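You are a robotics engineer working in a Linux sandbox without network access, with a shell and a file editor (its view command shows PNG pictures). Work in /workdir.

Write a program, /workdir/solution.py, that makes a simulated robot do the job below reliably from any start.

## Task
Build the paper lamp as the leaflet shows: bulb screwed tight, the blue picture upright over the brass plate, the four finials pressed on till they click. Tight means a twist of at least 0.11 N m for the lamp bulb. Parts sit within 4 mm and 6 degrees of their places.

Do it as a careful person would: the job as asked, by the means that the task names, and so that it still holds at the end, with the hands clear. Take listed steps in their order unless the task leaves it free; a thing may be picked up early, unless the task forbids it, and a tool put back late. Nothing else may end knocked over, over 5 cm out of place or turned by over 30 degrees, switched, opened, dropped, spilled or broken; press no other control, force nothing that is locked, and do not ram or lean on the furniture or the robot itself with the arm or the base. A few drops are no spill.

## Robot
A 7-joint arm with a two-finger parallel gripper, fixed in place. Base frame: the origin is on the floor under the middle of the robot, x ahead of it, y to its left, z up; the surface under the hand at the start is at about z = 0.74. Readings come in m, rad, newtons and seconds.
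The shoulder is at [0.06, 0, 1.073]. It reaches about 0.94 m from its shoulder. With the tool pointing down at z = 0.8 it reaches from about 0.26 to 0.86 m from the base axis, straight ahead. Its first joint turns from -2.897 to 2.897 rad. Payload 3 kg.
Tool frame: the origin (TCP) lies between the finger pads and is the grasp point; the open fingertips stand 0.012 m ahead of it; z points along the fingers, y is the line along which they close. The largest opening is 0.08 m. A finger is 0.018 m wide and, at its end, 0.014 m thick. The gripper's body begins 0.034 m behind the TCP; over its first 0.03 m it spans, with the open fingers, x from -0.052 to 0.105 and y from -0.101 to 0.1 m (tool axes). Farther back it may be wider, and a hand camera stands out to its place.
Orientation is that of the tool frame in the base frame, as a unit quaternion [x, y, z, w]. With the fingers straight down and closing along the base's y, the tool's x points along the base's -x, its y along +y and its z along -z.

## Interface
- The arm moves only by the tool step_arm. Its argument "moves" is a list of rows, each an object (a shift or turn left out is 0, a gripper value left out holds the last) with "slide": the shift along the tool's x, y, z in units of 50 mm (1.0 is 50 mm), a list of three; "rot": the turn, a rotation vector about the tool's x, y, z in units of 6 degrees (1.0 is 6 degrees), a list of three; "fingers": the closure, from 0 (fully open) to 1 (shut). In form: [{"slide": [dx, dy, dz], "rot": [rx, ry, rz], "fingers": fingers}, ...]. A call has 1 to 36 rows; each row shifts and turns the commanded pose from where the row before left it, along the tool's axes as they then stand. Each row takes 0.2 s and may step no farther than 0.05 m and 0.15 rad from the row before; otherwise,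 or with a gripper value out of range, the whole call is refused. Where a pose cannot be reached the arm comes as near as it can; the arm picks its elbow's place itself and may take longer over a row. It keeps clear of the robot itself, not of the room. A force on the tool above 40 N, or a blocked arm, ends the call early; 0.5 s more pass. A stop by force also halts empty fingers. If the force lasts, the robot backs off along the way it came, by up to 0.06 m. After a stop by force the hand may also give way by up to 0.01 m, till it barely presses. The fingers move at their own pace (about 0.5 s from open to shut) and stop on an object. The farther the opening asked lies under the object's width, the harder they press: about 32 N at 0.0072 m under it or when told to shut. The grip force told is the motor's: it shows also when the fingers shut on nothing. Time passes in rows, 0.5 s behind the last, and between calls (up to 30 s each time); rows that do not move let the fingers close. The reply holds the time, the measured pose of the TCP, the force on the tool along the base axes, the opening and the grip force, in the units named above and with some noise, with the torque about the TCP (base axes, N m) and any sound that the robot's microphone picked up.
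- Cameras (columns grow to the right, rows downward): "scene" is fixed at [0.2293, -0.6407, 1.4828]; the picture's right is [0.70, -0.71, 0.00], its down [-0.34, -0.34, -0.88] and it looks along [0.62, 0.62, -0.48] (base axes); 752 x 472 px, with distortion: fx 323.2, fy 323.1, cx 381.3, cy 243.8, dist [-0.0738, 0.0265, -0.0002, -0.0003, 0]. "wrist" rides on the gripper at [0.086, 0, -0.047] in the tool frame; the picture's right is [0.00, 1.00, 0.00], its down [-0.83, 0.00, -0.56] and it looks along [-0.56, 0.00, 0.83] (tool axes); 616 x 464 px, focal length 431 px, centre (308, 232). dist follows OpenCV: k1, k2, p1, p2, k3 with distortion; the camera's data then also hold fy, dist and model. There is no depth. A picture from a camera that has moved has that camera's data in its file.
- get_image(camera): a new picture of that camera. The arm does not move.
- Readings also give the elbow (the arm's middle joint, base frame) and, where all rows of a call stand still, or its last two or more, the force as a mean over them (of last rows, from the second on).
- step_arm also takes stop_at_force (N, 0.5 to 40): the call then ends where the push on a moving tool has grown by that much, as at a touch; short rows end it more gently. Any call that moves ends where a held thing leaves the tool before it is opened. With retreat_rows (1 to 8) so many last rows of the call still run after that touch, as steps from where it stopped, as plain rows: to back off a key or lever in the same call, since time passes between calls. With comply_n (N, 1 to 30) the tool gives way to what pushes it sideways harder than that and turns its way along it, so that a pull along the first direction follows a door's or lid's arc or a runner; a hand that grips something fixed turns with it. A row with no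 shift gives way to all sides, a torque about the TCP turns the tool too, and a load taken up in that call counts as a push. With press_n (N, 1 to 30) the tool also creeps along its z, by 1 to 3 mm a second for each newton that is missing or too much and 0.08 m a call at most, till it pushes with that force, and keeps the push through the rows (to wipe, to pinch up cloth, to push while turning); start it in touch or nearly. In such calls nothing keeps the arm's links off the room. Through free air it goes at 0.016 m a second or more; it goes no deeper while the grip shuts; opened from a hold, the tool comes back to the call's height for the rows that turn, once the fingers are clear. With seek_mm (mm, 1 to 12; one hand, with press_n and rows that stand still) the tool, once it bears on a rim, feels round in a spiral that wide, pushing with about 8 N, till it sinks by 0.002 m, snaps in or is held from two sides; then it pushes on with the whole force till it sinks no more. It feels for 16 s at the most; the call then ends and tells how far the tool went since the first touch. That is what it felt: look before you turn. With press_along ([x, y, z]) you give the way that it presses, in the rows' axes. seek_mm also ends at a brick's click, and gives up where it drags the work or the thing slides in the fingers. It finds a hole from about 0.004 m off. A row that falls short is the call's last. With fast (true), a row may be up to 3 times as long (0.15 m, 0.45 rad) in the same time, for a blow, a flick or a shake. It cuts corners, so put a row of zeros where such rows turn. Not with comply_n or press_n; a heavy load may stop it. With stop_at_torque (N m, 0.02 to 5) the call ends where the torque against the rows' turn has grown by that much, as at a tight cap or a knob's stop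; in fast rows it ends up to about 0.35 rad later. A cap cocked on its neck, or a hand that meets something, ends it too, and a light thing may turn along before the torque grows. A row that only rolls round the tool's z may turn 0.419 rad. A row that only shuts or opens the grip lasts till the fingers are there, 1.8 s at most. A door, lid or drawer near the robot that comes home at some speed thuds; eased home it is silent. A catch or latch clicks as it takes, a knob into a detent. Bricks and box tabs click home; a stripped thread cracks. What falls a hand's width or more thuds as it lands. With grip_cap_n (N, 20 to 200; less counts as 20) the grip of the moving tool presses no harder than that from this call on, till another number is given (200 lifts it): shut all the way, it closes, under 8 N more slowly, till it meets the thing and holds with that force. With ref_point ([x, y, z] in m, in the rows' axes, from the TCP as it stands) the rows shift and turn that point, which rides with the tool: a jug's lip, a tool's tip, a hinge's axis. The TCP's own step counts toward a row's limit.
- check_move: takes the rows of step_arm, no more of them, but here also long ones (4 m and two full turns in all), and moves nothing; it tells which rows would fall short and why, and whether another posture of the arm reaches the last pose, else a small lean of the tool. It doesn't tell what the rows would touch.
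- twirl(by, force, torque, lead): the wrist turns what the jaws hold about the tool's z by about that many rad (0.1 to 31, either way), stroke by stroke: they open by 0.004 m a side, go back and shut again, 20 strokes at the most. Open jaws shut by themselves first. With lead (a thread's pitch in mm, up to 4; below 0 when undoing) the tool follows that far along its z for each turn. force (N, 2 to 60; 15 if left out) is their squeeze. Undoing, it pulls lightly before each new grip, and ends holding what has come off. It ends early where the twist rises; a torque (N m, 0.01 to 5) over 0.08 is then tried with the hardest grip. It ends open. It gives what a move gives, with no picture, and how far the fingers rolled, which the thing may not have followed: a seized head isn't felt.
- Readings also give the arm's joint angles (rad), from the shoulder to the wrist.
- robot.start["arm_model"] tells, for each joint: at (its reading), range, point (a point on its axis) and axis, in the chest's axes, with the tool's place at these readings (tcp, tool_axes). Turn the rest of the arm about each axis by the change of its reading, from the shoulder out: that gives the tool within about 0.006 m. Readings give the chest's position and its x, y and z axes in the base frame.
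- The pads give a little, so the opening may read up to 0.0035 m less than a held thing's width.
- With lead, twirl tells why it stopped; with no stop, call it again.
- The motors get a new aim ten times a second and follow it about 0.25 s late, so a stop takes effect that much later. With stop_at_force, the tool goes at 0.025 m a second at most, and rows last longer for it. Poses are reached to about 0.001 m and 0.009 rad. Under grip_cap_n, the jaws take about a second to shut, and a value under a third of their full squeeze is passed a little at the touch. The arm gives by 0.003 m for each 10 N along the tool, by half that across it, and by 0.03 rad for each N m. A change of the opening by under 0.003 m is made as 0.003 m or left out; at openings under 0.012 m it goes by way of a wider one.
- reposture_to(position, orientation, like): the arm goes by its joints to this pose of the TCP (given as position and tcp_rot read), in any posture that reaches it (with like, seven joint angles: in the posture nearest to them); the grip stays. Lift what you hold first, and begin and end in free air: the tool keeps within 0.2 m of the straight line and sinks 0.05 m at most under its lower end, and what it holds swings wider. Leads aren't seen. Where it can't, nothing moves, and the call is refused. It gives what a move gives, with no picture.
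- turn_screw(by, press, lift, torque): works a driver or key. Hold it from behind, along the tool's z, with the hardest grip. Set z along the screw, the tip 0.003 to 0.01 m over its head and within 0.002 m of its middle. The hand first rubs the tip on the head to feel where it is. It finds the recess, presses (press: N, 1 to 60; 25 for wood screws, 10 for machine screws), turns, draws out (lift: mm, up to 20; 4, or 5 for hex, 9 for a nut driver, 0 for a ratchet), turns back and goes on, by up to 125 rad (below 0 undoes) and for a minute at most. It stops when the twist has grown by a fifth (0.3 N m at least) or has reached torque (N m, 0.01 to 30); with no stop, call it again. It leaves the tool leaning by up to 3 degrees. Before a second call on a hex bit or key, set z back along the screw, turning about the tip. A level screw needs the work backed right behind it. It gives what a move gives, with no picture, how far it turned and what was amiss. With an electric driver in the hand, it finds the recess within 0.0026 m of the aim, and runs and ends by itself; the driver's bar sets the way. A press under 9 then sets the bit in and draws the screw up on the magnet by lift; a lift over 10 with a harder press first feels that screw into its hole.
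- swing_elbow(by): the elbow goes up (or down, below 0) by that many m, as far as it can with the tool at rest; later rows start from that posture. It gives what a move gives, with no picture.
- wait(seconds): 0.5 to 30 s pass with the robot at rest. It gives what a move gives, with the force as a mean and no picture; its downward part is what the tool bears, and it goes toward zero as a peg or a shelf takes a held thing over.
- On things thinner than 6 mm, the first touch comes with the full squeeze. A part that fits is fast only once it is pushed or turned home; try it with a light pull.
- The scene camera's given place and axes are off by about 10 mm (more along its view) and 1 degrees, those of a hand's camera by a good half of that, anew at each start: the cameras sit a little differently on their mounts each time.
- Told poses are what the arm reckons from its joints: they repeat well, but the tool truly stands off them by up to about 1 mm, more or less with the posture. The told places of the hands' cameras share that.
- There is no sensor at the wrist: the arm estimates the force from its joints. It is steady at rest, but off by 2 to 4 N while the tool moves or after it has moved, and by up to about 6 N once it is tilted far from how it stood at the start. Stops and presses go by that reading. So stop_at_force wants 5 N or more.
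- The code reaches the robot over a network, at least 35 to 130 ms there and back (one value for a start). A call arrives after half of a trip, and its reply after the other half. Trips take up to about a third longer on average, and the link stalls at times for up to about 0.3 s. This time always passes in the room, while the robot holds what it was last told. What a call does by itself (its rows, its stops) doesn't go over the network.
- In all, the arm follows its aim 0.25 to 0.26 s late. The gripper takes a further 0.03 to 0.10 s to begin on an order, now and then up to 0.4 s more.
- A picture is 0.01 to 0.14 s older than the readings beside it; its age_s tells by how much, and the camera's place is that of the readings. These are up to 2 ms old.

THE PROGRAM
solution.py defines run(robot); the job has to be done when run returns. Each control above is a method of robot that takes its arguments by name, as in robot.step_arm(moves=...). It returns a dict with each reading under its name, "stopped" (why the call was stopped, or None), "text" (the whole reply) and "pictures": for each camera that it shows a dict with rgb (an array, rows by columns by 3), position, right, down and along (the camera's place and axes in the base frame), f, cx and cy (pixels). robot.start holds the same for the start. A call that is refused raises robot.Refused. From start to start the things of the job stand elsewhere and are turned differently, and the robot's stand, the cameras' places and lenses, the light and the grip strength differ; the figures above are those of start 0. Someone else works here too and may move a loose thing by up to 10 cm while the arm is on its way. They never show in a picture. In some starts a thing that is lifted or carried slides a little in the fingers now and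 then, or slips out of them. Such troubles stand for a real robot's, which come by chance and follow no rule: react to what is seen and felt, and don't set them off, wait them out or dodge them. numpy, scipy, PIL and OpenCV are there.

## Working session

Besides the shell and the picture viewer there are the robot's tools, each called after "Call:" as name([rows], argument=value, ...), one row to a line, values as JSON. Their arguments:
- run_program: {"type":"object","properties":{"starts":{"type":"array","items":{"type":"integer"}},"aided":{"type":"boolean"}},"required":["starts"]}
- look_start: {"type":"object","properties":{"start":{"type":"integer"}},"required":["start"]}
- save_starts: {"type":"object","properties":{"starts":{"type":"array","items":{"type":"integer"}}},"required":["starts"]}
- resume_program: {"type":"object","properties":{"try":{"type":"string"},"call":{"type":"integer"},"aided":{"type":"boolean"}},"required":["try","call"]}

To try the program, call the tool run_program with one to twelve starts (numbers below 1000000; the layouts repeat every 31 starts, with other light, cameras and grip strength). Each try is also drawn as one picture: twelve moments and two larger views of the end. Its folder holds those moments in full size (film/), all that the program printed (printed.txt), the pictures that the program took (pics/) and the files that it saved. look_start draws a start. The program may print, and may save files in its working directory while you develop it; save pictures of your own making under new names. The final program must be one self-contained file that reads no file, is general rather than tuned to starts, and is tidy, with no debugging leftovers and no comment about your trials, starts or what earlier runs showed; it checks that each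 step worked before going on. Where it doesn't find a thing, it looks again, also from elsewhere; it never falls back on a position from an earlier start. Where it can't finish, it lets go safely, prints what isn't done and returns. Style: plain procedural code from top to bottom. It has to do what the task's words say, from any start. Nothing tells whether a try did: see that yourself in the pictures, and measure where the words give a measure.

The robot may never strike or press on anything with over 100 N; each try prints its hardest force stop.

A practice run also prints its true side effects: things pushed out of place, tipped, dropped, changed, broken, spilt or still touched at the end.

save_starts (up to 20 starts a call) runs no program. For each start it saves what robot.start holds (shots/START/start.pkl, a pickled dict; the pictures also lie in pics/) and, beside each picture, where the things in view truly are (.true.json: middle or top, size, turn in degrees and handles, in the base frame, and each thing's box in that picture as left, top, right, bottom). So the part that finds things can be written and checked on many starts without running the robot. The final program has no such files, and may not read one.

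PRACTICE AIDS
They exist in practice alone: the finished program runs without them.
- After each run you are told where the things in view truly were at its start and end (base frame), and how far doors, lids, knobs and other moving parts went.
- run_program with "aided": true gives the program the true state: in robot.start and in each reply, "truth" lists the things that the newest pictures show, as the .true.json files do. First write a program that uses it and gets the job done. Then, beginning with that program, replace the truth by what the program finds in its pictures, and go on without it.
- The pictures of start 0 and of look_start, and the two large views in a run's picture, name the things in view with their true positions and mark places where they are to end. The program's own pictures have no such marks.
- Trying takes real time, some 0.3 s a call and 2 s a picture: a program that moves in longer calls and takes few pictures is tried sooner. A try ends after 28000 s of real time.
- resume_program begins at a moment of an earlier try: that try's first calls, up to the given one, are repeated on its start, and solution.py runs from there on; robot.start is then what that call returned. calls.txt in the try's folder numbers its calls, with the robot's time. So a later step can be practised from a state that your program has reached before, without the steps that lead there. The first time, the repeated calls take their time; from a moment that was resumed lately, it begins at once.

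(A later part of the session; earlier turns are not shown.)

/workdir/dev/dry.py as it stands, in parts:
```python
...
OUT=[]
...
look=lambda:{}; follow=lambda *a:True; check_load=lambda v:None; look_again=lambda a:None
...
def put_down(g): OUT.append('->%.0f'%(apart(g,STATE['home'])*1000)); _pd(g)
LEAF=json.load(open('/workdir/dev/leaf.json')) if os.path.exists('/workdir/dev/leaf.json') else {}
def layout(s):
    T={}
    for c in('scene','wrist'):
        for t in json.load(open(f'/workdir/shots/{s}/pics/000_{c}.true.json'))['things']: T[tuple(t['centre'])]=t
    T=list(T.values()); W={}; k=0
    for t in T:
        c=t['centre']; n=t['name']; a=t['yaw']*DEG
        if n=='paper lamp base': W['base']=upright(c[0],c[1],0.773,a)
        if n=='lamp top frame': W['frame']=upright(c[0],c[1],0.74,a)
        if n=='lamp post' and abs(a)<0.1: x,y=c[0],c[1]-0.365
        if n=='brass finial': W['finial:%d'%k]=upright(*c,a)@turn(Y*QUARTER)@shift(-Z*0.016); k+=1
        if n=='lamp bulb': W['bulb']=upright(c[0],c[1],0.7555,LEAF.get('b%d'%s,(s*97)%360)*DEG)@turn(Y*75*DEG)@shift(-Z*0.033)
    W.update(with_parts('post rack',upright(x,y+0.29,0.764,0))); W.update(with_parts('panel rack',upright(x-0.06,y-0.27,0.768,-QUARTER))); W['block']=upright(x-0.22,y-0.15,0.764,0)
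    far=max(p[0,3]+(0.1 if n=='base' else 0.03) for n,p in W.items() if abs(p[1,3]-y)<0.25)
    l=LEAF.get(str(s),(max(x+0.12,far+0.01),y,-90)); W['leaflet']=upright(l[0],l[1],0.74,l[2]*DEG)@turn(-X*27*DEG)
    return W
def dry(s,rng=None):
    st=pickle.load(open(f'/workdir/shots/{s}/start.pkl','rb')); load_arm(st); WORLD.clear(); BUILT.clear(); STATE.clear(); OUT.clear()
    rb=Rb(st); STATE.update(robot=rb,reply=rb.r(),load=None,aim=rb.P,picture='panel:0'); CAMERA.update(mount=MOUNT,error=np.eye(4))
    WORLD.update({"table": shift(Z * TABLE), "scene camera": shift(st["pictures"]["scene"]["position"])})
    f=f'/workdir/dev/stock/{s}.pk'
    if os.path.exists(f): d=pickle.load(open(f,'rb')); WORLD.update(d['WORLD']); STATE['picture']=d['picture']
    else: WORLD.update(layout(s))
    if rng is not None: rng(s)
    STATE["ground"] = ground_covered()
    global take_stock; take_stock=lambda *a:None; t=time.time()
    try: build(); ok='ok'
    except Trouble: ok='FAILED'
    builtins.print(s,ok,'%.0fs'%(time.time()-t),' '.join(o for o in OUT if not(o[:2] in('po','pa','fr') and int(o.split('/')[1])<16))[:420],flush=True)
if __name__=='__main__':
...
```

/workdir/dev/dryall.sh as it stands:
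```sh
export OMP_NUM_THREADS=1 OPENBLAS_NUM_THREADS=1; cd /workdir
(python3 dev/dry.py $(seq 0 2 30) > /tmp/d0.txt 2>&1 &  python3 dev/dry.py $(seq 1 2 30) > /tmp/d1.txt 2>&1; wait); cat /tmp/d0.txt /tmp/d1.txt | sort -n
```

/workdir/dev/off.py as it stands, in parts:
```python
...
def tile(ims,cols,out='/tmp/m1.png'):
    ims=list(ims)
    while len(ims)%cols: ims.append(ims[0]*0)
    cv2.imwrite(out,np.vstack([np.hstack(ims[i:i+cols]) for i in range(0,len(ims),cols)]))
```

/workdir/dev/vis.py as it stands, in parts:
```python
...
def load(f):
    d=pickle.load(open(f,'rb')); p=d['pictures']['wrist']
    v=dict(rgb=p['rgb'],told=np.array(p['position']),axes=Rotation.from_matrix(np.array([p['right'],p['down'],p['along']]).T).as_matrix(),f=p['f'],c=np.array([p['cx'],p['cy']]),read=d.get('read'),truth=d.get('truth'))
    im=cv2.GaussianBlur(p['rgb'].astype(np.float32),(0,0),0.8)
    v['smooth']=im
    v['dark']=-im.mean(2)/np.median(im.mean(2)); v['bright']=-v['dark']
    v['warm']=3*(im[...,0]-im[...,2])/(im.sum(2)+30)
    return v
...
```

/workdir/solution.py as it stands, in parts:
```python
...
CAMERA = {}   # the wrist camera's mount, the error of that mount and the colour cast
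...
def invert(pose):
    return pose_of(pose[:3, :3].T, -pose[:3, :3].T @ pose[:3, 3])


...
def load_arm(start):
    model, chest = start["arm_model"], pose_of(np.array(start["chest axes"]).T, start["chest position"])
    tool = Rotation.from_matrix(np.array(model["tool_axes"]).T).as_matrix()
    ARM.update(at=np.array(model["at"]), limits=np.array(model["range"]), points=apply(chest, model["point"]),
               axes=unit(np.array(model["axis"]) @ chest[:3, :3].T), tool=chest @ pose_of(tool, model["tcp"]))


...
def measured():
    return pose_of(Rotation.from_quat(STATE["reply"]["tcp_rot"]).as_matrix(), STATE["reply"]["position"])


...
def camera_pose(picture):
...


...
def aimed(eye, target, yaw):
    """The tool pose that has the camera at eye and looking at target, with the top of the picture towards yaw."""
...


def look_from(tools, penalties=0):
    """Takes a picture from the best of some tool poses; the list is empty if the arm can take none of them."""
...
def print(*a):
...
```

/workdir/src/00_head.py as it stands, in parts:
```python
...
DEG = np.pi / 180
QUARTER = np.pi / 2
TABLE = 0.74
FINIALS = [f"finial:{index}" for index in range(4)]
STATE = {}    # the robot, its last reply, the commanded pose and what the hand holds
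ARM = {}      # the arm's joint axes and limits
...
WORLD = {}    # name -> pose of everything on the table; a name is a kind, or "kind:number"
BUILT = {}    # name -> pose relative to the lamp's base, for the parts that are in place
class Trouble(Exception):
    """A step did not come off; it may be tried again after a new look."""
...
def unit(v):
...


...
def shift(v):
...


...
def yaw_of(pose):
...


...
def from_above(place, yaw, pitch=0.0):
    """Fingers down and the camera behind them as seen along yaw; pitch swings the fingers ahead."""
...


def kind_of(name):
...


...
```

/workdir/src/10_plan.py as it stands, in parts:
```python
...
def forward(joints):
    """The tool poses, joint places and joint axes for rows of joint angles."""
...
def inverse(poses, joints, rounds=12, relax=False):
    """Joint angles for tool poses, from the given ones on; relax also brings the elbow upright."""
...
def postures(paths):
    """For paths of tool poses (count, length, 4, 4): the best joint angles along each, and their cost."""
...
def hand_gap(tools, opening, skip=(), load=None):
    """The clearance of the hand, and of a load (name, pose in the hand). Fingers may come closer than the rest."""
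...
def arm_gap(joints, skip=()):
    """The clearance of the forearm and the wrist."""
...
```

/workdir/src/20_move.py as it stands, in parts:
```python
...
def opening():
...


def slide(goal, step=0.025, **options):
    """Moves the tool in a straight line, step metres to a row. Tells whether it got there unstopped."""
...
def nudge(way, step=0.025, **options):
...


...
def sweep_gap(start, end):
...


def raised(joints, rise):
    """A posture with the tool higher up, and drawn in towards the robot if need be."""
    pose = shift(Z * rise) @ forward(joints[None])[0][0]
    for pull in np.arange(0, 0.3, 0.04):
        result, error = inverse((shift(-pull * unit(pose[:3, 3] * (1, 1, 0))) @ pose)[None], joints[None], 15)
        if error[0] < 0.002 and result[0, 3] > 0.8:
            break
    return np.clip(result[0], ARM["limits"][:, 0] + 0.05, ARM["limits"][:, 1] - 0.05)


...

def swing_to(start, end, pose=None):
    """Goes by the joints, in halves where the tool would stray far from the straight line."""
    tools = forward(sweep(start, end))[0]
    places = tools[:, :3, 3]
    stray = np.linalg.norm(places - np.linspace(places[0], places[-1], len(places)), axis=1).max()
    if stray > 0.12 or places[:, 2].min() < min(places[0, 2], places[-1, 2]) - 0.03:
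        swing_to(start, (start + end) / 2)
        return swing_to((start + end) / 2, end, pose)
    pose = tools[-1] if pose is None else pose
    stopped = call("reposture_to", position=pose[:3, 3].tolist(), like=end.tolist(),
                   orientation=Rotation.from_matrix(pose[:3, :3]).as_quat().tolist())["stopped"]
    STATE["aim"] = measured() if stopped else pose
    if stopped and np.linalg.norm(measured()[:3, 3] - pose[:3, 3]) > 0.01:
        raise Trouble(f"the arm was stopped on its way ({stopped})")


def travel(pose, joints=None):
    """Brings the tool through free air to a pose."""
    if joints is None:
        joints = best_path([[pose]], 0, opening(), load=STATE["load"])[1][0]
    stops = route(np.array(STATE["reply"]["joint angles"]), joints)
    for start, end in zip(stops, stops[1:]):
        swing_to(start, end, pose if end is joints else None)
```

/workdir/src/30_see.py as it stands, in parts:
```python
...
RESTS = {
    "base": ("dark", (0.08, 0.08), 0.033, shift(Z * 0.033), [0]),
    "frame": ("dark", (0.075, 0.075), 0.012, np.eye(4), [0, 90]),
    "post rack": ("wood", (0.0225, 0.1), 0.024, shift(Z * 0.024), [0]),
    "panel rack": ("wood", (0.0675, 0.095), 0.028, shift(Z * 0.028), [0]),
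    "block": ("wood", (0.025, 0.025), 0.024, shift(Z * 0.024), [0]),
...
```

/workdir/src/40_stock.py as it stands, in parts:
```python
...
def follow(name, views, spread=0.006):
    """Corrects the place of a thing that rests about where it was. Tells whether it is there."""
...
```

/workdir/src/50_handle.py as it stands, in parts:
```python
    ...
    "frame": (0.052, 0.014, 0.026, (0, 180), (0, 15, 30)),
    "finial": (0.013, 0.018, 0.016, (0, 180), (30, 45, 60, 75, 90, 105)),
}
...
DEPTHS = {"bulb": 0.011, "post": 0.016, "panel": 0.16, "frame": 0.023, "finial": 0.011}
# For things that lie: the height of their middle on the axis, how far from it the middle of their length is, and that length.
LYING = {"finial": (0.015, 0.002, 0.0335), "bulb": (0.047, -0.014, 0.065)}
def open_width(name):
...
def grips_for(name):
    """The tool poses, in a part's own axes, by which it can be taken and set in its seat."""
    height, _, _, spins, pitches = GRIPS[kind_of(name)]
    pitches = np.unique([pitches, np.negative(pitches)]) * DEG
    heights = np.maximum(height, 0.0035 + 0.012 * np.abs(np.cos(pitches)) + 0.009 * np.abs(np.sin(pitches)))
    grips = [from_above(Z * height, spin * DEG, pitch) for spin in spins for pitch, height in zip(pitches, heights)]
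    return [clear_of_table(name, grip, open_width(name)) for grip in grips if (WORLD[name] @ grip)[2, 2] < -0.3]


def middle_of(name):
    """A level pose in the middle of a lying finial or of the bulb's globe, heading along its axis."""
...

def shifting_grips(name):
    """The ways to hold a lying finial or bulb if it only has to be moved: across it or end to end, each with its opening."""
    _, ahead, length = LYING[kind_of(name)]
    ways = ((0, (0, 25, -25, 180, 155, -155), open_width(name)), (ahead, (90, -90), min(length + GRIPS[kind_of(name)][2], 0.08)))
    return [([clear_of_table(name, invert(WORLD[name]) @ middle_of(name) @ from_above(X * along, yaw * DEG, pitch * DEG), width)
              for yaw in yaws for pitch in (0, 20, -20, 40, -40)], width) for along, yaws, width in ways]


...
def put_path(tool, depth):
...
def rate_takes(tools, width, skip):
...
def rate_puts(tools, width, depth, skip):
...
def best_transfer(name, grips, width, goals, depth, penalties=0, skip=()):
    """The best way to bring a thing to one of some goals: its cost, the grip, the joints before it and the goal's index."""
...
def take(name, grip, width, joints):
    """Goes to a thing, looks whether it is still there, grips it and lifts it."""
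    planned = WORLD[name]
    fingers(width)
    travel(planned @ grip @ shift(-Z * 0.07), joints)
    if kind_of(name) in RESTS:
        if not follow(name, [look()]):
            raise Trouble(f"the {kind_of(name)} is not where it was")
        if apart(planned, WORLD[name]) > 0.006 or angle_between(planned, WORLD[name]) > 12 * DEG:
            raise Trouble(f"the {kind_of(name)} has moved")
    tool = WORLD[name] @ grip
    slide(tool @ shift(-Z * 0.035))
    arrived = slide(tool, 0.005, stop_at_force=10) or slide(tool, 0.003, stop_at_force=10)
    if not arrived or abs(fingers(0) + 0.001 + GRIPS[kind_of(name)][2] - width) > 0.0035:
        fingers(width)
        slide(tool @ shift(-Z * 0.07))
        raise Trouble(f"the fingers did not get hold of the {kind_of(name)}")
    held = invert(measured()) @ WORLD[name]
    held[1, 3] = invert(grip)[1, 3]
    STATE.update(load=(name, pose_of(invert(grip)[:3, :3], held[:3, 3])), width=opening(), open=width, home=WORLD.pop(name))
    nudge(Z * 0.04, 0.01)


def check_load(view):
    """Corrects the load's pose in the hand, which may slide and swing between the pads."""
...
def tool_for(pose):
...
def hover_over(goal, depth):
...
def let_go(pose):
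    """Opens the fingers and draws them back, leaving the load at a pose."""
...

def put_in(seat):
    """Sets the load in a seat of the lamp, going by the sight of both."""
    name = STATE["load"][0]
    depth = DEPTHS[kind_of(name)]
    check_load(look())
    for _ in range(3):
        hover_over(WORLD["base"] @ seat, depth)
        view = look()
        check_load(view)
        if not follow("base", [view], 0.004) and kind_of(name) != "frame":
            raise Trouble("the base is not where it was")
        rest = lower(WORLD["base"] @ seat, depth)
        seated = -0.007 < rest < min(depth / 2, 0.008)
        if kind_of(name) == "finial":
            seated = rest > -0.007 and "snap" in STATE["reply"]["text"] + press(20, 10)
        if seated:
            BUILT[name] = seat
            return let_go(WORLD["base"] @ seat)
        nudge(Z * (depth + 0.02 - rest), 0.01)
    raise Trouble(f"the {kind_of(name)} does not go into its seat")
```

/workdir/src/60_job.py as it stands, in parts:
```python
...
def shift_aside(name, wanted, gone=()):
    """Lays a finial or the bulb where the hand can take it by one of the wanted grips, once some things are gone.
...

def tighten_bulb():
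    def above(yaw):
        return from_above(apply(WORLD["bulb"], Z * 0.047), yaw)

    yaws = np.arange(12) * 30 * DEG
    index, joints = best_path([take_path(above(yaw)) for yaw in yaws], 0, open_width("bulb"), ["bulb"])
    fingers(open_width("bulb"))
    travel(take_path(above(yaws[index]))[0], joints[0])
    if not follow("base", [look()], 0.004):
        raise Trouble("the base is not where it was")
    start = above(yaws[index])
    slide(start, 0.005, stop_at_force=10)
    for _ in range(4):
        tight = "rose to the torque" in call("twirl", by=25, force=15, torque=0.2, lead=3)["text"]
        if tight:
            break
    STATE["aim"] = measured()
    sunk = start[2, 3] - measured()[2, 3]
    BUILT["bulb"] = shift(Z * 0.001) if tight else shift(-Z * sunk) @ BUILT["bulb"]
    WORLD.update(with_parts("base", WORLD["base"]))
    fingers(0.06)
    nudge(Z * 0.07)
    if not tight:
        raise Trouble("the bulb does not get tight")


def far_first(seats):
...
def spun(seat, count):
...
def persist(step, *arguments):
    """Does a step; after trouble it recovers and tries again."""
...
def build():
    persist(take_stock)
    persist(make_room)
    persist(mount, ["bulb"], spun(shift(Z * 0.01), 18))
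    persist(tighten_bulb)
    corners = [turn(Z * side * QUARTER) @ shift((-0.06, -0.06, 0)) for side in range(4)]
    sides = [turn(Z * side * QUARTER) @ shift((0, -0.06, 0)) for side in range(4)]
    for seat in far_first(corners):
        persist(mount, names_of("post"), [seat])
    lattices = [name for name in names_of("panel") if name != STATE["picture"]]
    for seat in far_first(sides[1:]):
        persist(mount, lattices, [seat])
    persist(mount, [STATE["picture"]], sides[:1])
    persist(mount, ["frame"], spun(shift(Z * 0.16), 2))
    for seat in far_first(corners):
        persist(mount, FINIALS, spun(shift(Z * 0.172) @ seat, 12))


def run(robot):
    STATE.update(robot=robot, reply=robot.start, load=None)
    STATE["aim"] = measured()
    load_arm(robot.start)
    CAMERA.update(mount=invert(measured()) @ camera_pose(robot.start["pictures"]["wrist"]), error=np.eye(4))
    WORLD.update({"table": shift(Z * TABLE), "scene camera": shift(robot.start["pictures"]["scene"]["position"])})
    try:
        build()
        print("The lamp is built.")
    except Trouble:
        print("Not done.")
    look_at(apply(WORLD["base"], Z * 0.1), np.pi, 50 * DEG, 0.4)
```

```bash
cd /workdir && cat > dev/t8.py <<'E'
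__name__='x'
exec(open('/workdir/dev/dry.py').read())
P=builtins.print
_route=route
def route(a,b):
    try: return _route(a,b)
    except Trouble:
        P('ROUTE',a,b,forward(np.array([a,b]))[0][:,:3,3].ravel(),'ends',sweep_gap(a,a)[0],sweep_gap(b,b)[0]); 
        for h in (0.1,0.2,0.3):
            ra,rb=raised(a,h),raised(b,h); P('  ',h,rb,sweep_gap(a,ra).min().round(3),sweep_gap(ra,rb).min().round(3),sweep_gap(rb,b).min().round(3))
        raise SystemExit
def lay_ready(names,goals):
    name=names[0]; grips=grips_for(name); P('goal',goals[0][:3,3],'base',WORLD['base'][:3,3],round(yaw_of(WORLD['base'])/DEG),'leaf',WORLD['leaflet'][:3,3])
    for g in grips:
        T=np.array([put_path(goal@g,DEPTHS[kind_of(name)]) for goal in goals])
        gap=hand_gap(T.reshape(-1,4,4),open_width(name),[name]).reshape(len(goals),-1).min(1); q,c=postures(T); ag=arm_gap(q.reshape(-1,7),[name]).reshape(len(goals),-1).min(1)
        P('  pitch %3.0f camz %.1f'%(np.arccos(-g[2,2])/DEG,g[2,0]),' '.join('%3.0f'%(a*1000)+('.' if np.isinf(b) else 'a' if k<0.003 else '#') for a,b,k in zip(gap,c,ag)))
    raise SystemExit
for s in map(int,sys.argv[1:]):
    try: dry(s)
    except SystemExit: pass
E
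python3 dev/t8.py 5 20 2 23 2>&1 | cut -c1-220
```

```text
goal [0.722 0.103 0.945] base [0.637 0.099 0.773] 138 leaf [0.87 0.05 0.74]
  pitch  30 camz -0.5   7#  18.  18.  18.  14.  -9# -13# -25#  -6# -13#  -9#  -8#
  pitch  45 camz -0.7  12.  17.  17.  17.  17. -18. -32# -33# -33# -32# -27# -11#
  pitch  60 camz -0.9  16.  17.  17.  17.   8. -19. -30. -82# -84# -64# -84# -12#
  pitch  75 camz -1.0  18. -18. -15.  18.  -4. -18. -44. -77. -79. -40# -66# -10#
  pitch  90 camz -1.0  -8. -49. -46.   7.  -8. -30. -48. -48a -71. -30# -61#  -8#
  pitch 105 camz -1.0 -26. -63. -61. -10. -23. -67. -94. -94a -94. -94# -67# -23#
  pitch 105 camz 1.0 -26. -63. -61. -10. -23. -67# -94# -94a -94. -94# -67# -23#
  pitch  90 camz 1.0  -8. -49. -46.   7.  -8. -30# -48# -48a -71. -30# -61#  -8#
  pitch  75 camz 1.0  18. -18. -15.  18.  -4. -18# -44# -77a -79. -40# -66# -10#
  pitch  60 camz 0.9  16.  17.  17.  17.   8. -19# -30# -82# -84# -64# -84# -12#
  pitch  45 camz 0.7  12.  17.  17.  17.  17# -18# -18# -27# -27#  -9# -27# -11#
  pitch  30 camz 0.5   7#  18.  18.  18.  14#  -9#  -9#  -9# -16# -10#  -9#  -8#
goal [0.766 0.226 0.945] base [0.704 0.168 0.773] -92 leaf [0.87 0.1  0.74]
  pitch  30 camz -0.5  17.  17.  18.   7.  -8#  -9# -13#  -6# -25# -13#  -9#  14.
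  pitch  45 camz -0.7  17.  17.  17.  12. -11# -27# -32# -33# -33# -32# -18.  17.
  pitch  60 camz -0.9  16.  17.  17.  16. -12. -84. -64# -84# -82# -30# -19.   8.
  pitch  75 camz -1.0 -33. -24.  17.  17. -10. -66. -40. -79. -77a -44# -18. -28.
  pitch  90 camz -1.0 -69. -52.  16.  13.  -8. -61. -30# -71. -48a -48a -30. -68.
  pitch 105 camz -1.0 -71. -66.  -0.   4. -23. -67. -94# -94. -94a -94a -67. -85.
  pitch 105 camz 1.0 -71. -66.  -0.  11. -23# -67# -94# -94. -94a -94a -67. -85.
  pitch  90 camz 1.0 -69. -52.  16.  12.  -8# -61# -30# -71. -48a -48a -30. -68.
  pitch  75 camz 1.0 -33. -24.  17.  17. -10# -66# -40# -79. -77a -44# -18. -28.
  pitch  60 camz 0.9  17.  17.  17.  16. -12# -84# -64# -84# -82# -30# -19.   8.
  pitch  45 camz 0.7  17.  17.  17.  12. -11# -27#  -9# -27# -27# -18# -18.  17.
  pitch  30 camz 0.5  17.  17.  18.   7.  -8#  -9# -10# -16#  -9#  -9#  -9#  14.
ROUTE [-0.273  0.604  0.038  1.966  0.372  0.679  0.992] [ 0.756  0.468 -0.054  2.204 -1.486  1.881 -0.488] [ 0.643 -0.115  0.796  0.553  0.125  0.991] ends 0.004980729939428715 0.01580355021088752
   0.1 [ 0.767  0.232 -0.064  2.265 -1.551  1.897 -0.672] -0.002 -0.113 0.016
   0.2 [ 0.779  0.038 -0.074  2.26  -1.628  1.902 -0.882] -0.002 -0.022 0.016
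   0.3 [ 0.78  -0.1   -0.076  2.19  -1.706  1.888 -1.1  ] -0.0 0.05 0.016
ROUTE [-0.535  1.03   0.378  1.059  0.894  1.617 -2.061] [ 0.22   0.296  0.001  2.438 -0.001  0.407 -2.606] [ 0.785 -0.034  0.976  0.535  0.107  0.824] ends 0.05 0.014541920310437668
   0.1 [ 0.22   0.052  0.001  2.431 -0.     0.659 -2.606] 0.05 -0.096 -0.001
   0.2 [ 0.22  -0.124  0.001  2.341  0.     0.924 -2.606] 0.05 0.05 -0.009
   0.3 [ 0.22  -0.218  0.001  2.175  0.     1.185 -2.607] 0.05 0.05 -0.018
```

```bash
cd /workdir && grep -h -E "^(over|down|press|touch|  truth)" runs/013_start0/printed.txt | cut -c1-210 | head -14; python3 - <<'E'
s=open('src/20_move.py').read()
old=s[s.index("def raised("):s.index("def swing_to(")]
new='''def raised(joints, height):
    """A posture with the tool raised to a height, and drawn in towards the robot if need be; None if that is blocked."""
    pose = forward(joints[None])[0][0]
    if pose[2, 3] > height - 0.02:
        return joints
    ways = [Z * (height - pose[2, 3]) - pull * unit(pose[:3, 3] * (1, 1, 0)) for pull in np.arange(0, 0.2, 0.03)]
    results, errors = inverse(np.array([shift(way) @ pose for way in ways]), np.tile(joints, (len(ways), 1)), 15)
    room = np.minimum(results - ARM["limits"][:, 0], ARM["limits"][:, 1] - results).min(1)
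    for index in np.flatnonzero((errors < 0.002) & (results[:, 3] > 0.75) & (room > 0.06))[:1]:
        line = np.array([shift(ways[index] * part) @ pose for part in np.linspace(0, 1, 15)])
        gap = hand_gap(line, opening(), load=STATE["load"])
        return results[index] if gap.min() > min(gap[0], 0.01) - 0.002 else None


def route(start, end):
    """The postures over start and end, as low as may be, between which the arm can swing freely."""
    best, best_gap = None, 0.006
    for height in (0, 0.86, 0.92, 0.98, 1.04, 1.1, 1.16, 1.22):
        for index, joints in enumerate((start, end)):
            higher = raised(joints, height)
            over = [start, end] if height == 0 else over
            over[index] = over[index] if higher is None else higher
        gap = sweep_gap(*over).min()
        if gap > best_gap:
            best, best_gap = list(over), gap
        if gap > 0.022:
            break
    if best is None:
        raise Trouble("no free route")
    return best


'''
s=s.replace(old,new)
old=s[s.index("    stops = route(np.array"):]
new='''    start = np.array(STATE["reply"]["joint angles"])
    leave, arrive = route(start, joints)
    rise, fall = np.diff(forward(np.array([start, leave, joints, arrive]))[0][:, :3, 3], axis=0)[::2]
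    if rise.any():
        nudge(rise, 0.04)
    swing_to(np.array(STATE["reply"]["joint angles"]), arrive, shift(fall) @ pose)
    if fall.any() and not slide(pose, 0.03) and STATE["reply"]["stopped"]:
        raise Trouble("the hand met something on its way down")
'''
s=s.replace(old,new)
s=s.replace('''    for height in (0, 0.86, 0.92, 0.98, 1.04, 1.1, 1.16, 1.22):
        for index, joints in enumerate((start, end)):
            higher = raised(joints, height)
            over = [start, end] if height == 0 else over
''','''    for height in (0, 0.86, 0.92, 0.98, 1.04, 1.1, 1.16, 1.22):
        for index, joints in enumerate((start, end)):
            higher = raised(joints, height)
''').replace("    best, best_gap = None, 0.006\n","    over, best, best_gap = [start, end], None, 0.006\n")
open('src/20_move.py','w').write(s)

s=open('src/50_handle.py').read()
s=s.replace('''(0, 180), (30, 45, 60, 75, 90, 105)),''','''(0, 180), (0, 15, 45, 60, 75, 90, 105)),''')
s=s.replace('''    grips = [from_above(Z * height, spin * DEG, pitch)''','''    if kind_of(name) == "finial" and WORLD[name][2, 2] > 0.9:
        spins, heights = range(0, 360, 45), heights + 0.001
    grips = [from_above(Z * height, spin * DEG, pitch)''')
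s=s.replace('''    if kind_of(name) in RESTS:
        if not follow''','''    if kind_of(name) in RESTS and planned[2, 3] < TABLE + 0.05:
        if not follow''')
s=s.replace('''def put_in(seat):''','''def park(seat):
    """Leaves the finial in the hand loose on a peg, to be taken again from above."""
    check_load(look())
    hover_over(WORLD["base"] @ seat, DEPTHS["finial"])
    if not follow("base", [look()], 0.004):
        raise Trouble("the base is not where it was")
    goal = shift(Z * LOOSE) @ WORLD["base"] @ seat
    slide(tool_for(shift(Z * 0.012) @ goal), 0.01)
    slide(tool_for(shift(Z * 0.001) @ goal), 0.001, stop_at_force=5)
    let_go(goal)


def put_in(seat):''')
s=s.replace('''# For things that lie:''','''LOOSE = 0.003     # how high a finial stays on its peg until it is pressed
# For things that lie:''')
open('src/50_handle.py','w').write(s)

s=open('src/60_job.py').read()
old=s[s.index("def lay_ready("):s.index("def tighten_bulb")]
new='''def at_hand(names):
    names = [name for name in names if name in WORLD and name not in BUILT]
    if not names:
        raise Trouble("a part is not to be seen")
    return names


def fetch(names, seats):
    """Takes the handiest of some parts for the handiest of some seats, and returns that seat; None if there is no way."""
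    goals = [WORLD["base"] @ seat for seat in seats]
    plans = [(*best_transfer(name, grips_for(name), open_width(name), goals, DEPTHS[kind_of(name)]), name) for name in at_hand(names)]
    cost, grip, joints, index, name = min(plans, key=lambda plan: plan[0])
    if np.isfinite(cost):
        take(name, grip, open_width(name), joints)
        return seats[index]


def seat_cost(name, grip, seats):
    return rate_puts([WORLD["base"] @ seat @ grip for seat in seats], open_width(name), DEPTHS[kind_of(name)], [name])[1].min()


def lay_ready(names, seats):
    """Lays one of some finials, or the bulb, so that it can be taken by a grip that serves one of the seats."""
    for name in at_hand(names):
        wanted = [grip for grip in grips_for(name) if (WORLD[name] @ grip)[2, 2] < -0.6 and np.isfinite(seat_cost(name, grip, seats))]
        if wanted and shift_aside(name, wanted):
            return
    raise Trouble(f"the hand cannot get at the {kind_of(names[0])}")


def mount(names, seats):
    seat = fetch(names, seats)
    if seat is None and names == ["bulb"]:
        lay_ready(names, seats)
        seat = fetch(names, seats)
    if seat is None:
        raise Trouble(f"the hand has no way to bring the {kind_of(names[0])} to its seat")
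    put_in(seat)


def mount_finial(seats, other_seats):
    """A finial lies, so the hand comes to its peg from the side; where it cannot, it changes its grip on another peg."""
    for _ in range(3):
        parked = [name for name in at_hand(FINIALS) if WORLD[name][2, 3] > TABLE + 0.1]
        seat = fetch(parked or FINIALS, seats)
        if seat is not None:
            return put_in(seat)
        seat = fetch(FINIALS, other_seats) if other_seats and not parked else None
        if seat is not None:
            park(seat)
        else:
            lay_ready(FINIALS, seats + other_seats)
    raise Trouble("the hand has no way to bring the finial to its peg")


'''
s=s.replace(old,new)
old=s[s.index("    for seat in far_first(corners):\n        persist(mount, FINIALS"):s.index("def run(robot)")]
new='''    sideways = [from_above(Z * 0.013, 0, pitch) for pitch in (QUARTER, -QUARTER)]
    pegs = sorted((spun(shift(Z * 0.172) @ corner, 16) for corner in far_first(corners)),
                  key=lambda seats: -min(seat_cost("finial", grip, seats) for grip in sideways))
    for index, seats in enumerate(pegs):
        persist(mount_finial, seats, sum(pegs[index + 1:], []))


'''
s=s.replace(old,new)
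open('src/60_job.py','w').write(s)
s=open('dev/dry.py').read()
s=s.replace("LEAF=json","_pk=park\ndef park(g): OUT.append('park'); _pk(g)\nLEAF=json").replace("o[:2] in('po','pa','fr') and","o[:2] in('po','pa','fr') and '/' in o and")
open('dev/dry.py','w').write(s)
E
bash dev/dryall.sh
```

```text
  truth finial [[[0.454, 0.196, 0.809], -103.0, 91], [[0.567, 0.148, 0.749], 143.0, 91], [[0.488, -0.082, 0.749], -15.0, 91]]
over 369.5 [0.5452, -0.0789, 0.9728] F [-1.0, 0.2, 2.4] T [-0.25, 0.01, -0.21] g 0.0168 32.5 
  truth finial [[[0.545, -0.074, 0.975], -87.0, 1], [[0.567, 0.148, 0.749], 143.0, 91], [[0.488, -0.082, 0.749], -15.0, 91], [[0.545, -0.074, 0.976], -87.0, 1]]
down 372.3 [0.5455, -0.0787, 0.9603] F [-2.4, -0.6, 3.8] T [-0.3, 0.02, -0.33] g 0.0168 32.4 ["stopped in row 10: the force on the tool changed by as much as was asked; the commanded pose now lies on the row's 
  truth finial [[[0.545, -0.074, 0.963], -87.0, 1], [[0.567, 0.148, 0.749], 143.0, 91], [[0.488, -0.082, 0.749], -15.0, 91]]
press 375.1 [0.5461, -0.0782, 0.9588] F [-3.31, -1.02, 17.37] T [-0.09, 0.09, -0.39] g 0.0168 32.1 ['heard: snap']
  truth finial [[[0.546, -0.073, 0.962], -87.0, 0], [[0.567, 0.148, 0.749], 143.0, 91], [[0.488, -0.082, 0.749], -15.0, 91]]
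  truth finial [[[0.545, -0.074, 0.962], -87.0, 0], [[0.567, 0.148, 0.749], 143.0, 91], [[0.488, -0.082, 0.749], -15.0, 91]]
touch 389.0 [0.5459, -0.0732, 0.9896] F [-0.1, -1.2, -0.2] T [0.22, -0.04, 0.03] g 0.0 24.8 ["stopped in row 12: the force on the tool changed by as much as was asked; the commanded pose now lies on the row's l
press 391.6 [0.548, -0.0744, 0.9895] F [-1.51, -0.56, 24.75] T [0.05, 0.0, -0.11] g 0.0 24.8 
  truth finial [[[0.546, -0.074, 0.962], -87.0, 0], [[0.567, 0.148, 0.749], 143.0, 91], [[0.488, -0.082, 0.749], -15.0, 91]]
0 FAILED 10s fi2/0 ->108 fi3/0 ->258 Trouble: the hand cannot get at the bulb. Trouble: the hand cannot get at the bulb.
1 ok 32s bae/0 ->10 bub/0 po3/30 fi1/0 park fi1/0 fi0/0 fi2/15 fi3/20 ->73 fi3/0
2 FAILED 23s fi0E/0 ->360 bub/0 fi1/15 fi0/0 fi3/15 Trouble: no free route. ->0 Trouble: no free route.
3 ok 33s fi0/0 ->135 fi1/0 ->101 bae/0 ->58 bub/0 po2/30 po3/30 fi0/0 park fi0/0 fi1/15 fi2/0 fi3/0
4 FAILED 36s fi0/20 ->232 bub/30 po2/30 po3/30 fi3/0 park fi3/0 fi0/15 fi1/0 fi2/20 ->209 Trouble: no free route. ->0 fi2/20 ->209 Trouble: no free route.
5 ok 27s bub/30 fi0/0 park fi0/15 fi2/15 fi1/0 fi3/20 ->98 fi3/0
6 FAILED 7s fi0/0 ->60 Trouble: the hand cannot get at the bulb. Trouble: the hand cannot get at the bulb.
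7 ok 31s fi2/0 ->150 fi3E/0 ->206 bae/0 ->30 fi0/0 ->108 bub/0 fi2/0 fi1/15 fi3/0 fi0/0
8 FAILED 37s bub/30 fi1/45 fi0/0 fi3/20 ->30 fi3/0 Trouble: the hand cannot get at the finial. Trouble: the hand cannot get at the finial.
9 FAILED 36s fi1/0 ->155 bub/0 fi1/0 fi3/0 fi0E/40 ->92 fi0/0 fi2/20 ->157 Trouble: no free route. ->0 fi2/20 ->157 Trouble: no free route.
10 FAILED 18s bub/40 fi1/0 fi0/0 fi2/15 Trouble: no free route. ->0 Trouble: no free route.
11 FAILED 26s bae/0 ->36 bub/0 ->54 bub/0 fi3/15 fi1/0 fi0/15 Trouble: no free route. fi0/15 Trouble: no free route.
12 FAILED 34s fi0/0 ->162 fi2/0 ->242 bub/0 fi0/15 fi2/0 fi3/0 Trouble: the hand cannot get at the finial. Trouble: the hand cannot get at the finial.
13 ok 31s fi0/20 ->232 bub/20 fi1/0 park fi1/0 fi3/0 fi0/0 fi2E/0 ->95 fi2/0
14 FAILED 25s fi2E/20 ->85 bub/0 po3/30 fi2/0 park fi2/0 fi0/15 fi3/15 Trouble: no free route. ->0 fi3/15 Trouble: no free route.
15 FAILED 25s bub/0 ->404 bub/0 fi3/15 park Trouble: no free route. ->0 fi3/15 park fi3/0 fi2/15 Trouble: no free route.
16 FAILED 33s fi2/0 ->243 fi3/0 ->217 bub/0 fi2/0 fi3/15 fi1/15 Trouble: the hand cannot get at the finial. Trouble: the hand cannot get at the finial.
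17 FAILED 12s fi3/0 ->67 bae/0 ->67 Trouble: the hand cannot get at the bulb. Trouble: the hand cannot get at the bulb.
18 FAILED 21s fi1/20 ->210 fi3/20 ->203 bub/0 Trouble: no free route. ->0 Trouble: no free route.
19 ok 40s bae/0 ->36 bub/0 ->45 bub/0 fi1/0 park fi1/0 fi0/15 fi2/0 fi3/20 ->52 fi3/0
20 ok 30s fi1/0 ->117 bae/0 ->32 bub/0 fi2/0 park fi2/0 fi0/0 fi3/0 fi1/0
21 FAILED 14s fi0/20 ->194 fi1/0 ->120 bae/0 ->102 Trouble: the hand cannot get at the bulb. Trouble: the hand cannot get at the bulb.
22 FAILED 30s bae/0 ->40 bub/0 ->30 bub/0 po3/30 fi2/45 fi3/0 fi1/30 fi0/20 ->91 fi0/0 Trouble: no free route. ->0 fi0/0 Trouble: no free route.
23 ok 24s bae/0 ->22 bub/0 po3/30 fi2/15 fi1/30 fi3/0 fi0E/0 ->80 fi0/0
24 FAILED 25s fi0/0 ->200 bae/0 ->10 bub/10 fi1/45 fi3/15 fi0/0 fi2/15 Trouble: no free route. fi2/15 Trouble: no free route.
25 ok 21s fi3/0 ->95 bub/0 fi3/0 fi0/0 fi1/15 fi2/45
26 FAILED 28s bae/0 ->32 bub/0 fi2/0 park fi2/0 fi3/15 Trouble: no free route. ->0 fi3/15 Trouble: no free route.
27 FAILED 31s fi1/0 ->182 fi3/0 ->70 bae/0 ->112 bub/0 po3/30 fi3/0 park fi3/0 fi0/0 fi1/0 Trouble: no free route. fi1/0 Trouble: no free route.
28 ok 29s fi1/0 ->170 fi3/20 ->229 bub/0 fi3/45 fi1/0 fi2/15 fi0/40 ->90 fi0/0
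29 ok 31s fi3/0 ->175 bae/0 ->20 bub/10 fi1/45 fi3/15 fi2/0 fi0/0 ->124 fi0/0
30 FAILED 23s fi0/0 ->176 bub/10 fi3/0 fi0/0 fi1/0 fi2/45 Trouble: no free route. ->0 fi2/45 Trouble: no free route.
```

```bash
cd /workdir && sed -i 's/^LOOSE = 0.003 /LOOSE = 0.002 /' src/50_handle.py && cat > dev/t8.py <<'E'
__name__='x'
exec(open('/workdir/dev/dry.py').read())
P=builtins.print; np.set_printoptions(precision=2)
_route=route
def route(a,b):
    try: return _route(a,b)
    except Trouble:
        P('ROUTE',STATE['load'] and STATE['load'][0],a,b,forward(np.array([a,b]))[0][:,:3,3].ravel(),'ends %.3f %.3f'%(sweep_gap(a,a)[0],sweep_gap(b,b)[0]))
        for h in (0.98,1.1,1.22):
            ra,rb=raised(a,h),raised(b,h); P('  ',h,ra,rb,sweep_gap(ra,rb).min().round(3) if ra is not None and rb is not None else '')
        raise SystemExit
_lr=lay_ready
def lay_ready(names,seats):
  try: _lr(names,seats)
  except Trouble:
    name=at_hand(names)[0]; grips=grips_for(name); goals=[WORLD['base']@s for s in seats[:18]]; P(name,WORLD[name][:3,3],round(yaw_of(middle_of(name))/DEG),'goal',goals[0][:3,3],'base',WORLD['base'][:3,3],round(yaw_of(WORLD['base'])/DEG),'leaf',WORLD['leaflet'][:3,3],'prack',WORLD['panel rack'][:2,3])
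    P('  shifting',[rate_takes([WORLD[name]@g for g in G],w,[name])[1].min() for G,w in shifting_grips(name)])
    for g in grips:
        if g[2,0]<0: continue
        T=np.array([put_path(goal@g,DEPTHS[kind_of(name)]) for goal in goals])
        gap=hand_gap(T.reshape(-1,4,4),open_width(name),[name]).reshape(len(goals),-1).min(1); q,c=postures(T); ag=arm_gap(q.reshape(-1,7),[name]).reshape(len(goals),-1).min(1)
        P('  pitch %3.0f'%(np.arccos(-g[2,2])/DEG),' '.join('%3.0f'%(a*1000)+('.' if np.isinf(b) else 'a' if k<0.003 else '#') for a,b,k in zip(gap,c,ag)))
    raise SystemExit
for s in map(int,sys.argv[1:]):
    P('==',s)
    try: dry(s)
    except SystemExit: pass
E
export OMP_NUM_THREADS=1; (python3 dev/t8.py 2 10 11 18 24 > /tmp/a.txt 2>&1 & python3 dev/t8.py 0 8 12 17 21 > /tmp/b.txt 2>&1; wait); cut -c1-220 /tmp/a.txt /tmp/b.txt
```

```text
== 2
ROUTE finial:3 [-0.26  0.6   0.03  1.97  0.38  0.68  0.99] [-0.53  0.37  0.04  2.38  1.61  1.82  0.41] [ 0.64 -0.11  0.8   0.55 -0.01  0.99] ends 0.005 0.017
   0.98 None [-0.53  0.37  0.04  2.38  1.61  1.82  0.41] 
   1.1 None [-0.53  0.08  0.05  2.45  1.68  1.81  0.63] 
   1.22 None [-0.54 -0.17  0.06  2.42  1.75  1.78  0.91] 
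== 10
ROUTE finial:2 [ 0.58  0.71 -0.01  1.76 -0.28  0.84 -0.78] [-0.34  0.55  0.08  2.07  1.58  1.82  0.55] [0.6  0.32 0.8  0.62 0.08 0.99] ends 0.005 0.017
   0.98 None [-0.34  0.55  0.08  2.07  1.58  1.82  0.55] 
   1.1 None [-0.35  0.31  0.09  2.13  1.64  1.82  0.73] 
   1.22 None [-0.37  0.1   0.11  2.11  1.71  1.81  0.96] 
== 11
ROUTE None [-0.56  0.83  0.06  1.5   1.25  1.84  0.78] [ 0.39  0.52 -0.01  2.   -0.24  0.83 -0.57] [ 0.69 -0.11  0.96  0.59  0.19  0.82] ends 0.050 0.006
   0.98 [-0.56  0.79  0.06  1.51  1.26  1.84  0.8 ] None 
   1.1 [-0.58  0.6   0.08  1.54  1.31  1.89  0.97] None 
   1.22 [-0.6   0.48  0.09  1.46  1.38  1.93  1.18] None 
== 18
ROUTE frame [ 0.9   0.78  0.    1.54 -0.    0.82  1.55] [ 0.54  0.06  0.    2.12 -0.    0.97  0.79] [0.5  0.55 0.83 0.53 0.28 1.03] ends 0.031 0.020
   0.98 [ 0.9   0.57  0.    1.49 -0.    1.08  1.55] [ 0.54  0.06  0.    2.12 -0.    0.97  0.79] 0.004
   1.1 [ 0.9   0.51  0.    1.28 -0.    1.35  1.55] [ 0.54 -0.01  0.    2.    0.    1.15  0.79] 0.002
   1.22 None [ 0.54 -0.03  0.    1.72  0.    1.45  0.79] 
== 24
ROUTE None [ 0.72  0.27  0.04  2.45 -1.87  1.45 -0.41] [-0.08  0.43  0.01  2.16  0.32  0.73  0.71] [ 0.55  0.2   0.96  0.59 -0.01  0.82] ends 0.050 0.011
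   0.98 [ 0.72  0.21  0.04  2.46 -1.86  1.43 -0.45] None 
   1.1 [ 0.7  -0.08  0.03  2.49 -1.82  1.34 -0.71] None 
   1.22 [ 0.7  -0.29  0.02  2.41 -1.76  1.27 -0.99] None 
== 0
bulb [ 0.46 -0.25  0.75] 0 goal [ 0.6  -0.01  0.78] base [ 0.6  -0.01  0.77] 91 leaf [0.82 0.   0.74] prack [ 0.64 -0.27]
  shifting [np.float64(0.5167356210909498), np.float64(inf)]
  pitch  85 -43a -38a -18. -20. -35. -35. -17.  -7. -43a -14#   8#   8#   8#   8.   8.   8#  -9# -31a
  pitch  75 -43a -37a -18a   3. -12. -12.   6.  -6a -43a -12#  17#  17#  17#  17.  17.  17#  -9# -31a
  pitch  65 -27a -24a -18a  19.  18.  18.  28.   3a -32a  -4#  28#  28#  28#  28.  28.  28#  -9# -20a
  pitch  55   9a   9a  17#  28#  39#  39#  29#  15#  -3a  15#  38#  38#  38#  39.  39#  38#  11#  10#
  pitch  45  45#  40#  36#  45#  46#  46#  45#  42#  42#  42#  45#  45#  45#  46.  46#  45#  35#  41#
  pitch  35  50#  50#  50#  50#  50#  50#  50#  50#  50#  50#  50#  50#  50#  50#  50#  50#  50#  50#
  pitch  25  50#  50#  50#  50#  50#  50#  50#  50#  50#  50#  50#  50#  50#  50#  50#  50#  50#  50#
== 8
finial:2 [0.71 0.36 0.75] -171 goal [0.59 0.14 0.95] base [0.54 0.21 0.77] 77 leaf [0.77 0.15 0.74] prack [ 0.59 -0.12]
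  shifting [np.float64(inf), np.float64(inf)]
  pitch 105  11#  15#  13#  -8. -32. -32. -49. -94. -94a -94a -94a -94a -94# -94. -49# -19#
  pitch  90  13#  19#  18#   9. -17. -18. -28. -47. -48a -48a -55a -60a -47# -78. -29#  -8#
  pitch  75  17#  17#  17#  17#  13.  -4. -23. -25. -44# -79a -44a -69a -40# -78. -26#  -3#
  pitch  60  16#  17#  17#  17#  17.  -4. -10. -29# -30# -56# -84a -84# -64# -84. -59#  -5#
  pitch  45  12#  17#  17#  17#  17#  -4#   1# -18# -18# -19# -29# -21#  -9# -27# -27#  -6#
== 12
finial:1 [ 0.59 -0.09  0.75] -10 goal [ 0.54 -0.02  0.95] base [0.57 0.06 0.77] 24 leaf [0.77 0.05 0.74] prack [ 0.59 -0.22]
  shifting [np.float64(inf), np.float64(inf)]
  pitch 105  11#  15#  13#  15#  11# -19# -49. -94. -94. -94a -94a -94a -94# -94# -49# -19.
  pitch  90  13#  19#  18#  19#  13#  -8# -29. -47. -48. -48a -58a -60a -47# -78# -29.  -8.
  pitch  75  18#  18#  18#  18#  18#  -3# -24# -26. -44# -79a -44a -69a -40# -78# -26#  -3.
  pitch  60  16#  18#  18#  18#  18#  -3# -10# -29# -30# -56# -84a -84# -64# -84# -59#  -5.
  pitch  45  12#  18#  18#  18#  18#  -3#   1# -18# -18# -19# -29# -21#  -9# -27# -27#  -6.
== 17
bulb [ 0.92 -0.14  0.75] -151 goal [0.71 0.17 0.78] base [0.71 0.17 0.77] 102 leaf [0.88 0.15 0.74] prack [ 0.69 -0.12]
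  shifting [np.float64(inf), np.float64(inf)]
  pitch  85 -46a  -6. -43. -72. -73. -68. -34. -48. -46. -35a   8a   8#   8#   8.   8.   2# -24a -42a
  pitch  75 -45a  -5. -20. -49. -50. -46. -11. -47. -46. -35a  17#  17#  17#  17.  17.   2# -24a -42a
  pitch  65 -13a   4.   8. -19. -20. -16.   4. -38. -46. -35a  22#  28#  28#  28#  28.   6#  -9a -14a
  pitch  55  23a  25#  37.  17.  17.  20.   4. -15. -28a -23#  22#  38#  38#  39#  39#  35#  25#  24#
  pitch  45  48#  45#  45.  45.  46.  46.  12.  10.  12a  14#  22#  45#  45#  46#  46#  45#  45#  45#
  pitch  35  50#  50#  50#  50.  50.  50.  34.  45#  50#  42#  33#  50#  50#  50#  50#  50#  50#  50#
  pitch  25  50#  50#  50#  50#  50#  50#  50#  50#  50#  50#  50#  50#  50#  50#  50#  50.  50#  50#
== 21
bulb [ 0.94 -0.15  0.75] -123 goal [ 0.73 -0.01  0.78] base [ 0.73 -0.01  0.77] -102 leaf [0.98 0.05 0.74] prack [ 0.74 -0.22]
  shifting [np.float64(inf), np.float64(inf)]
  pitch  85 -14.   8#   8#   8#   8#   8.   8# -20# -62a -72a -69a -62. -44.   6.   1.   2.   8.   8.
  pitch  75 -14a  17#  17#  17#  17#  17.  17# -20# -60a -63a -63a -62. -44.  11.  17.  17.  17.  17.
  pitch  65  -4a  28#  28#  28#  28#  28.  26# -20# -35a -37a -45a -37. -28.  11.  28.  28.  28.  25.
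  pitch  55  20a  38#  38#  38#  39#  39.  26#  -8# -11a -16a -14a -17. -11.  11.  39.  38.  38.  33.
  pitch  45  48#  45#  45#  45#  46#  46#  26#  11#   8#  13a  11a   9a   8.  17.  46.  45.  45.  45#
  pitch  35  50#  50#  50#  50#  50#  50#  31#  19#  23#  34#  34#  26#  23.  29.  50.  50.  50.  50#
  pitch  25  50#  50#  50#  50#  50#  50#  38.  34#  42#  50#  50#  45#  33#  36#  50#  50#  50#  50#
```

```bash
cd /workdir && cat > dev/t7.py <<'E'
exec(open('/workdir/dev/off.py').read())
import json
for pitch in (20,30,40,50,60):
  print('pitch',pitch,end=': ')
  for r in (0.86,0.88,0.9,0.92,0.94,0.96,0.98):
    P=np.array([from_above((r,0,0.762),yaw*DEG+np.pi,-pitch*DEG) for yaw in (0,20,40,60)])
    q,c=postures(P[:,None]); print(r,''.join('#' if m else '.' for m in np.isfinite(c)),end=' ')
  print()
for s in range(31):
    T={}
    for c in('scene','wrist'):
        for t in json.load(open(f'shots/{s}/pics/000_{c}.true.json'))['things']: T[tuple(t['centre'])]=t
    for t in T.values():
        if np.hypot(*t['centre'][:2])>0.84 and ('finial' in t['name'] or 'bulb' in t['name']): print(s,t['name'],t['centre'],round(np.hypot(*t['centre'][:2]),3),t['yaw'])
E
python3 dev/t7.py; cat > /tmp/cam.py <<'E'
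def run(robot):
    STATE.update(robot=robot, reply=robot.start, load=None); STATE["aim"] = measured(); load_arm(robot.start)
    CAMERA.update(mount=invert(measured()) @ camera_pose(robot.start["pictures"]["wrist"]), error=np.eye(4))
    WORLD.update(table=shift(Z*TABLE),unseen=shift((0.83,0,TABLE))); c=np.array(robot.start["pictures"]["scene"]["position"]); print(c)
    T=[aimed(e,c,y) for e in ((0.5,0.1,1.3),(0.55,0,1.35),(0.6,0.2,1.25)) for y in np.arange(0,6.28,0.5)]
    print(len(look_from(T)))
E
cat src/*.py /tmp/cam.py > solution.py
```

```text
pitch 20: 0.86 #..# 0.88 #..# 0.9 #... 0.92 .... 0.94 .... 0.96 .... 0.98 .... 
pitch 30: 0.86 #.## 0.88 #.## 0.9 #... 0.92 #... 0.94 .... 0.96 .... 0.98 .... 
pitch 40: 0.86 #### 0.88 #### 0.9 #.#. 0.92 #.#. 0.94 #... 0.96 .... 0.98 .... 
pitch 50: 0.86 #### 0.88 #### 0.9 ###. 0.92 ###. 0.94 #... 0.96 .... 0.98 .... 
pitch 60: 0.86 .### 0.88 .### 0.9 ###. 0.92 ###. 0.94 .#.. 0.96 .... 0.98 .... 
4 brass finial [0.818, 0.192, 0.749] 0.84 28.0
14 brass finial [0.653, 0.597, 0.749] 0.885 19.0
15 brass finial [0.774, 0.333, 0.749] 0.843 172.0
17 lamp bulb [0.891, -0.158, 0.755] 0.905 -16.0
21 lamp bulb [0.926, -0.18, 0.755] 0.943 -22.0
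21 brass finial [0.851, 0.12, 0.749] 0.859 57.0
30 brass finial [0.831, 0.171, 0.749] 0.848 -7.0
```

Call:
run_program(starts=[49], aided=true)

```text
start 49: the program ran to its end; ended at 7 s after 3 calls; force stops 0; side effects: none; picture: runs/017_start49/film.png
truly, at the start (base frame, m): paper lamp base middle [0.532, 0.285, 0.767], turned 166.0 degrees; lamp post middle [0.7, 0.515, 0.847], turned 0.0 degrees; lamp post middle [0.7, 0.465, 0.847], turned -90.0 degrees; lamp post middle [0.7, 0.415, 0.847], turned 90.0 degrees; lamp post middle [0.7, 0.365, 0.847], turned 180.0 degrees; white lattice panel middle [0.713, -0.12, 0.825], turned -90.0 degrees; white lattice panel middle [0.663, -0.12, 0.825], turned -90.0 degrees; white lattice panel middle [0.617, -0.12, 0.825], turned -90.0 degrees; blue picture panel middle [0.563, -0.12, 0.825], turned -90.0 degrees; lamp top frame middle [0.498, 0.554, 0.769], turned 143.0 degrees; lamp bulb middle [0.62, 0.141, 0.755], turned 157.0 degrees; brass finial middle [0.505, -0.058, 0.749], turned 168.0 degrees; brass finial middle [0.65, 0.449, 0.749], turned 157.0 degrees; brass finial middle [0.533, 0.106, 0.749], turned 45.0 degrees; brass finial middle [0.702, 0.303, 0.749], turned -10.0 degrees
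truly, at the end (base frame, m): paper lamp base middle [0.532, 0.285, 0.767], turned 166.0 degrees; lamp post middle [0.7, 0.515, 0.847], turned 0.0 degrees; lamp post middle [0.7, 0.465, 0.847], turned -90.0 degrees; lamp post middle [0.7, 0.415, 0.847], turned 90.0 degrees; lamp post middle [0.7, 0.365, 0.847], turned 180.0 degrees; white lattice panel middle [0.713, -0.12, 0.825], turned -90.0 degrees; white lattice panel middle [0.663, -0.12, 0.825], turned -90.0 degrees; white lattice panel middle [0.617, -0.12, 0.825], turned -90.0 degrees; blue picture panel middle [0.563, -0.12, 0.825], turned -90.0 degrees; lamp top frame middle [0.498, 0.554, 0.769], turned 143.0 degrees; lamp bulb middle [0.62, 0.141, 0.755], turned 157.0 degrees; brass finial middle [0.505, -0.058, 0.749], turned 168.0 degrees; brass finial middle [0.65, 0.449, 0.749], turned 157.0 degrees; brass finial middle [0.533, 0.106, 0.749], turned 45.0 degrees; brass finial middle [0.702, 0.303, 0.749], turned -10.0 degrees
[ 0.228  -0.4896  1.4825]
1
```

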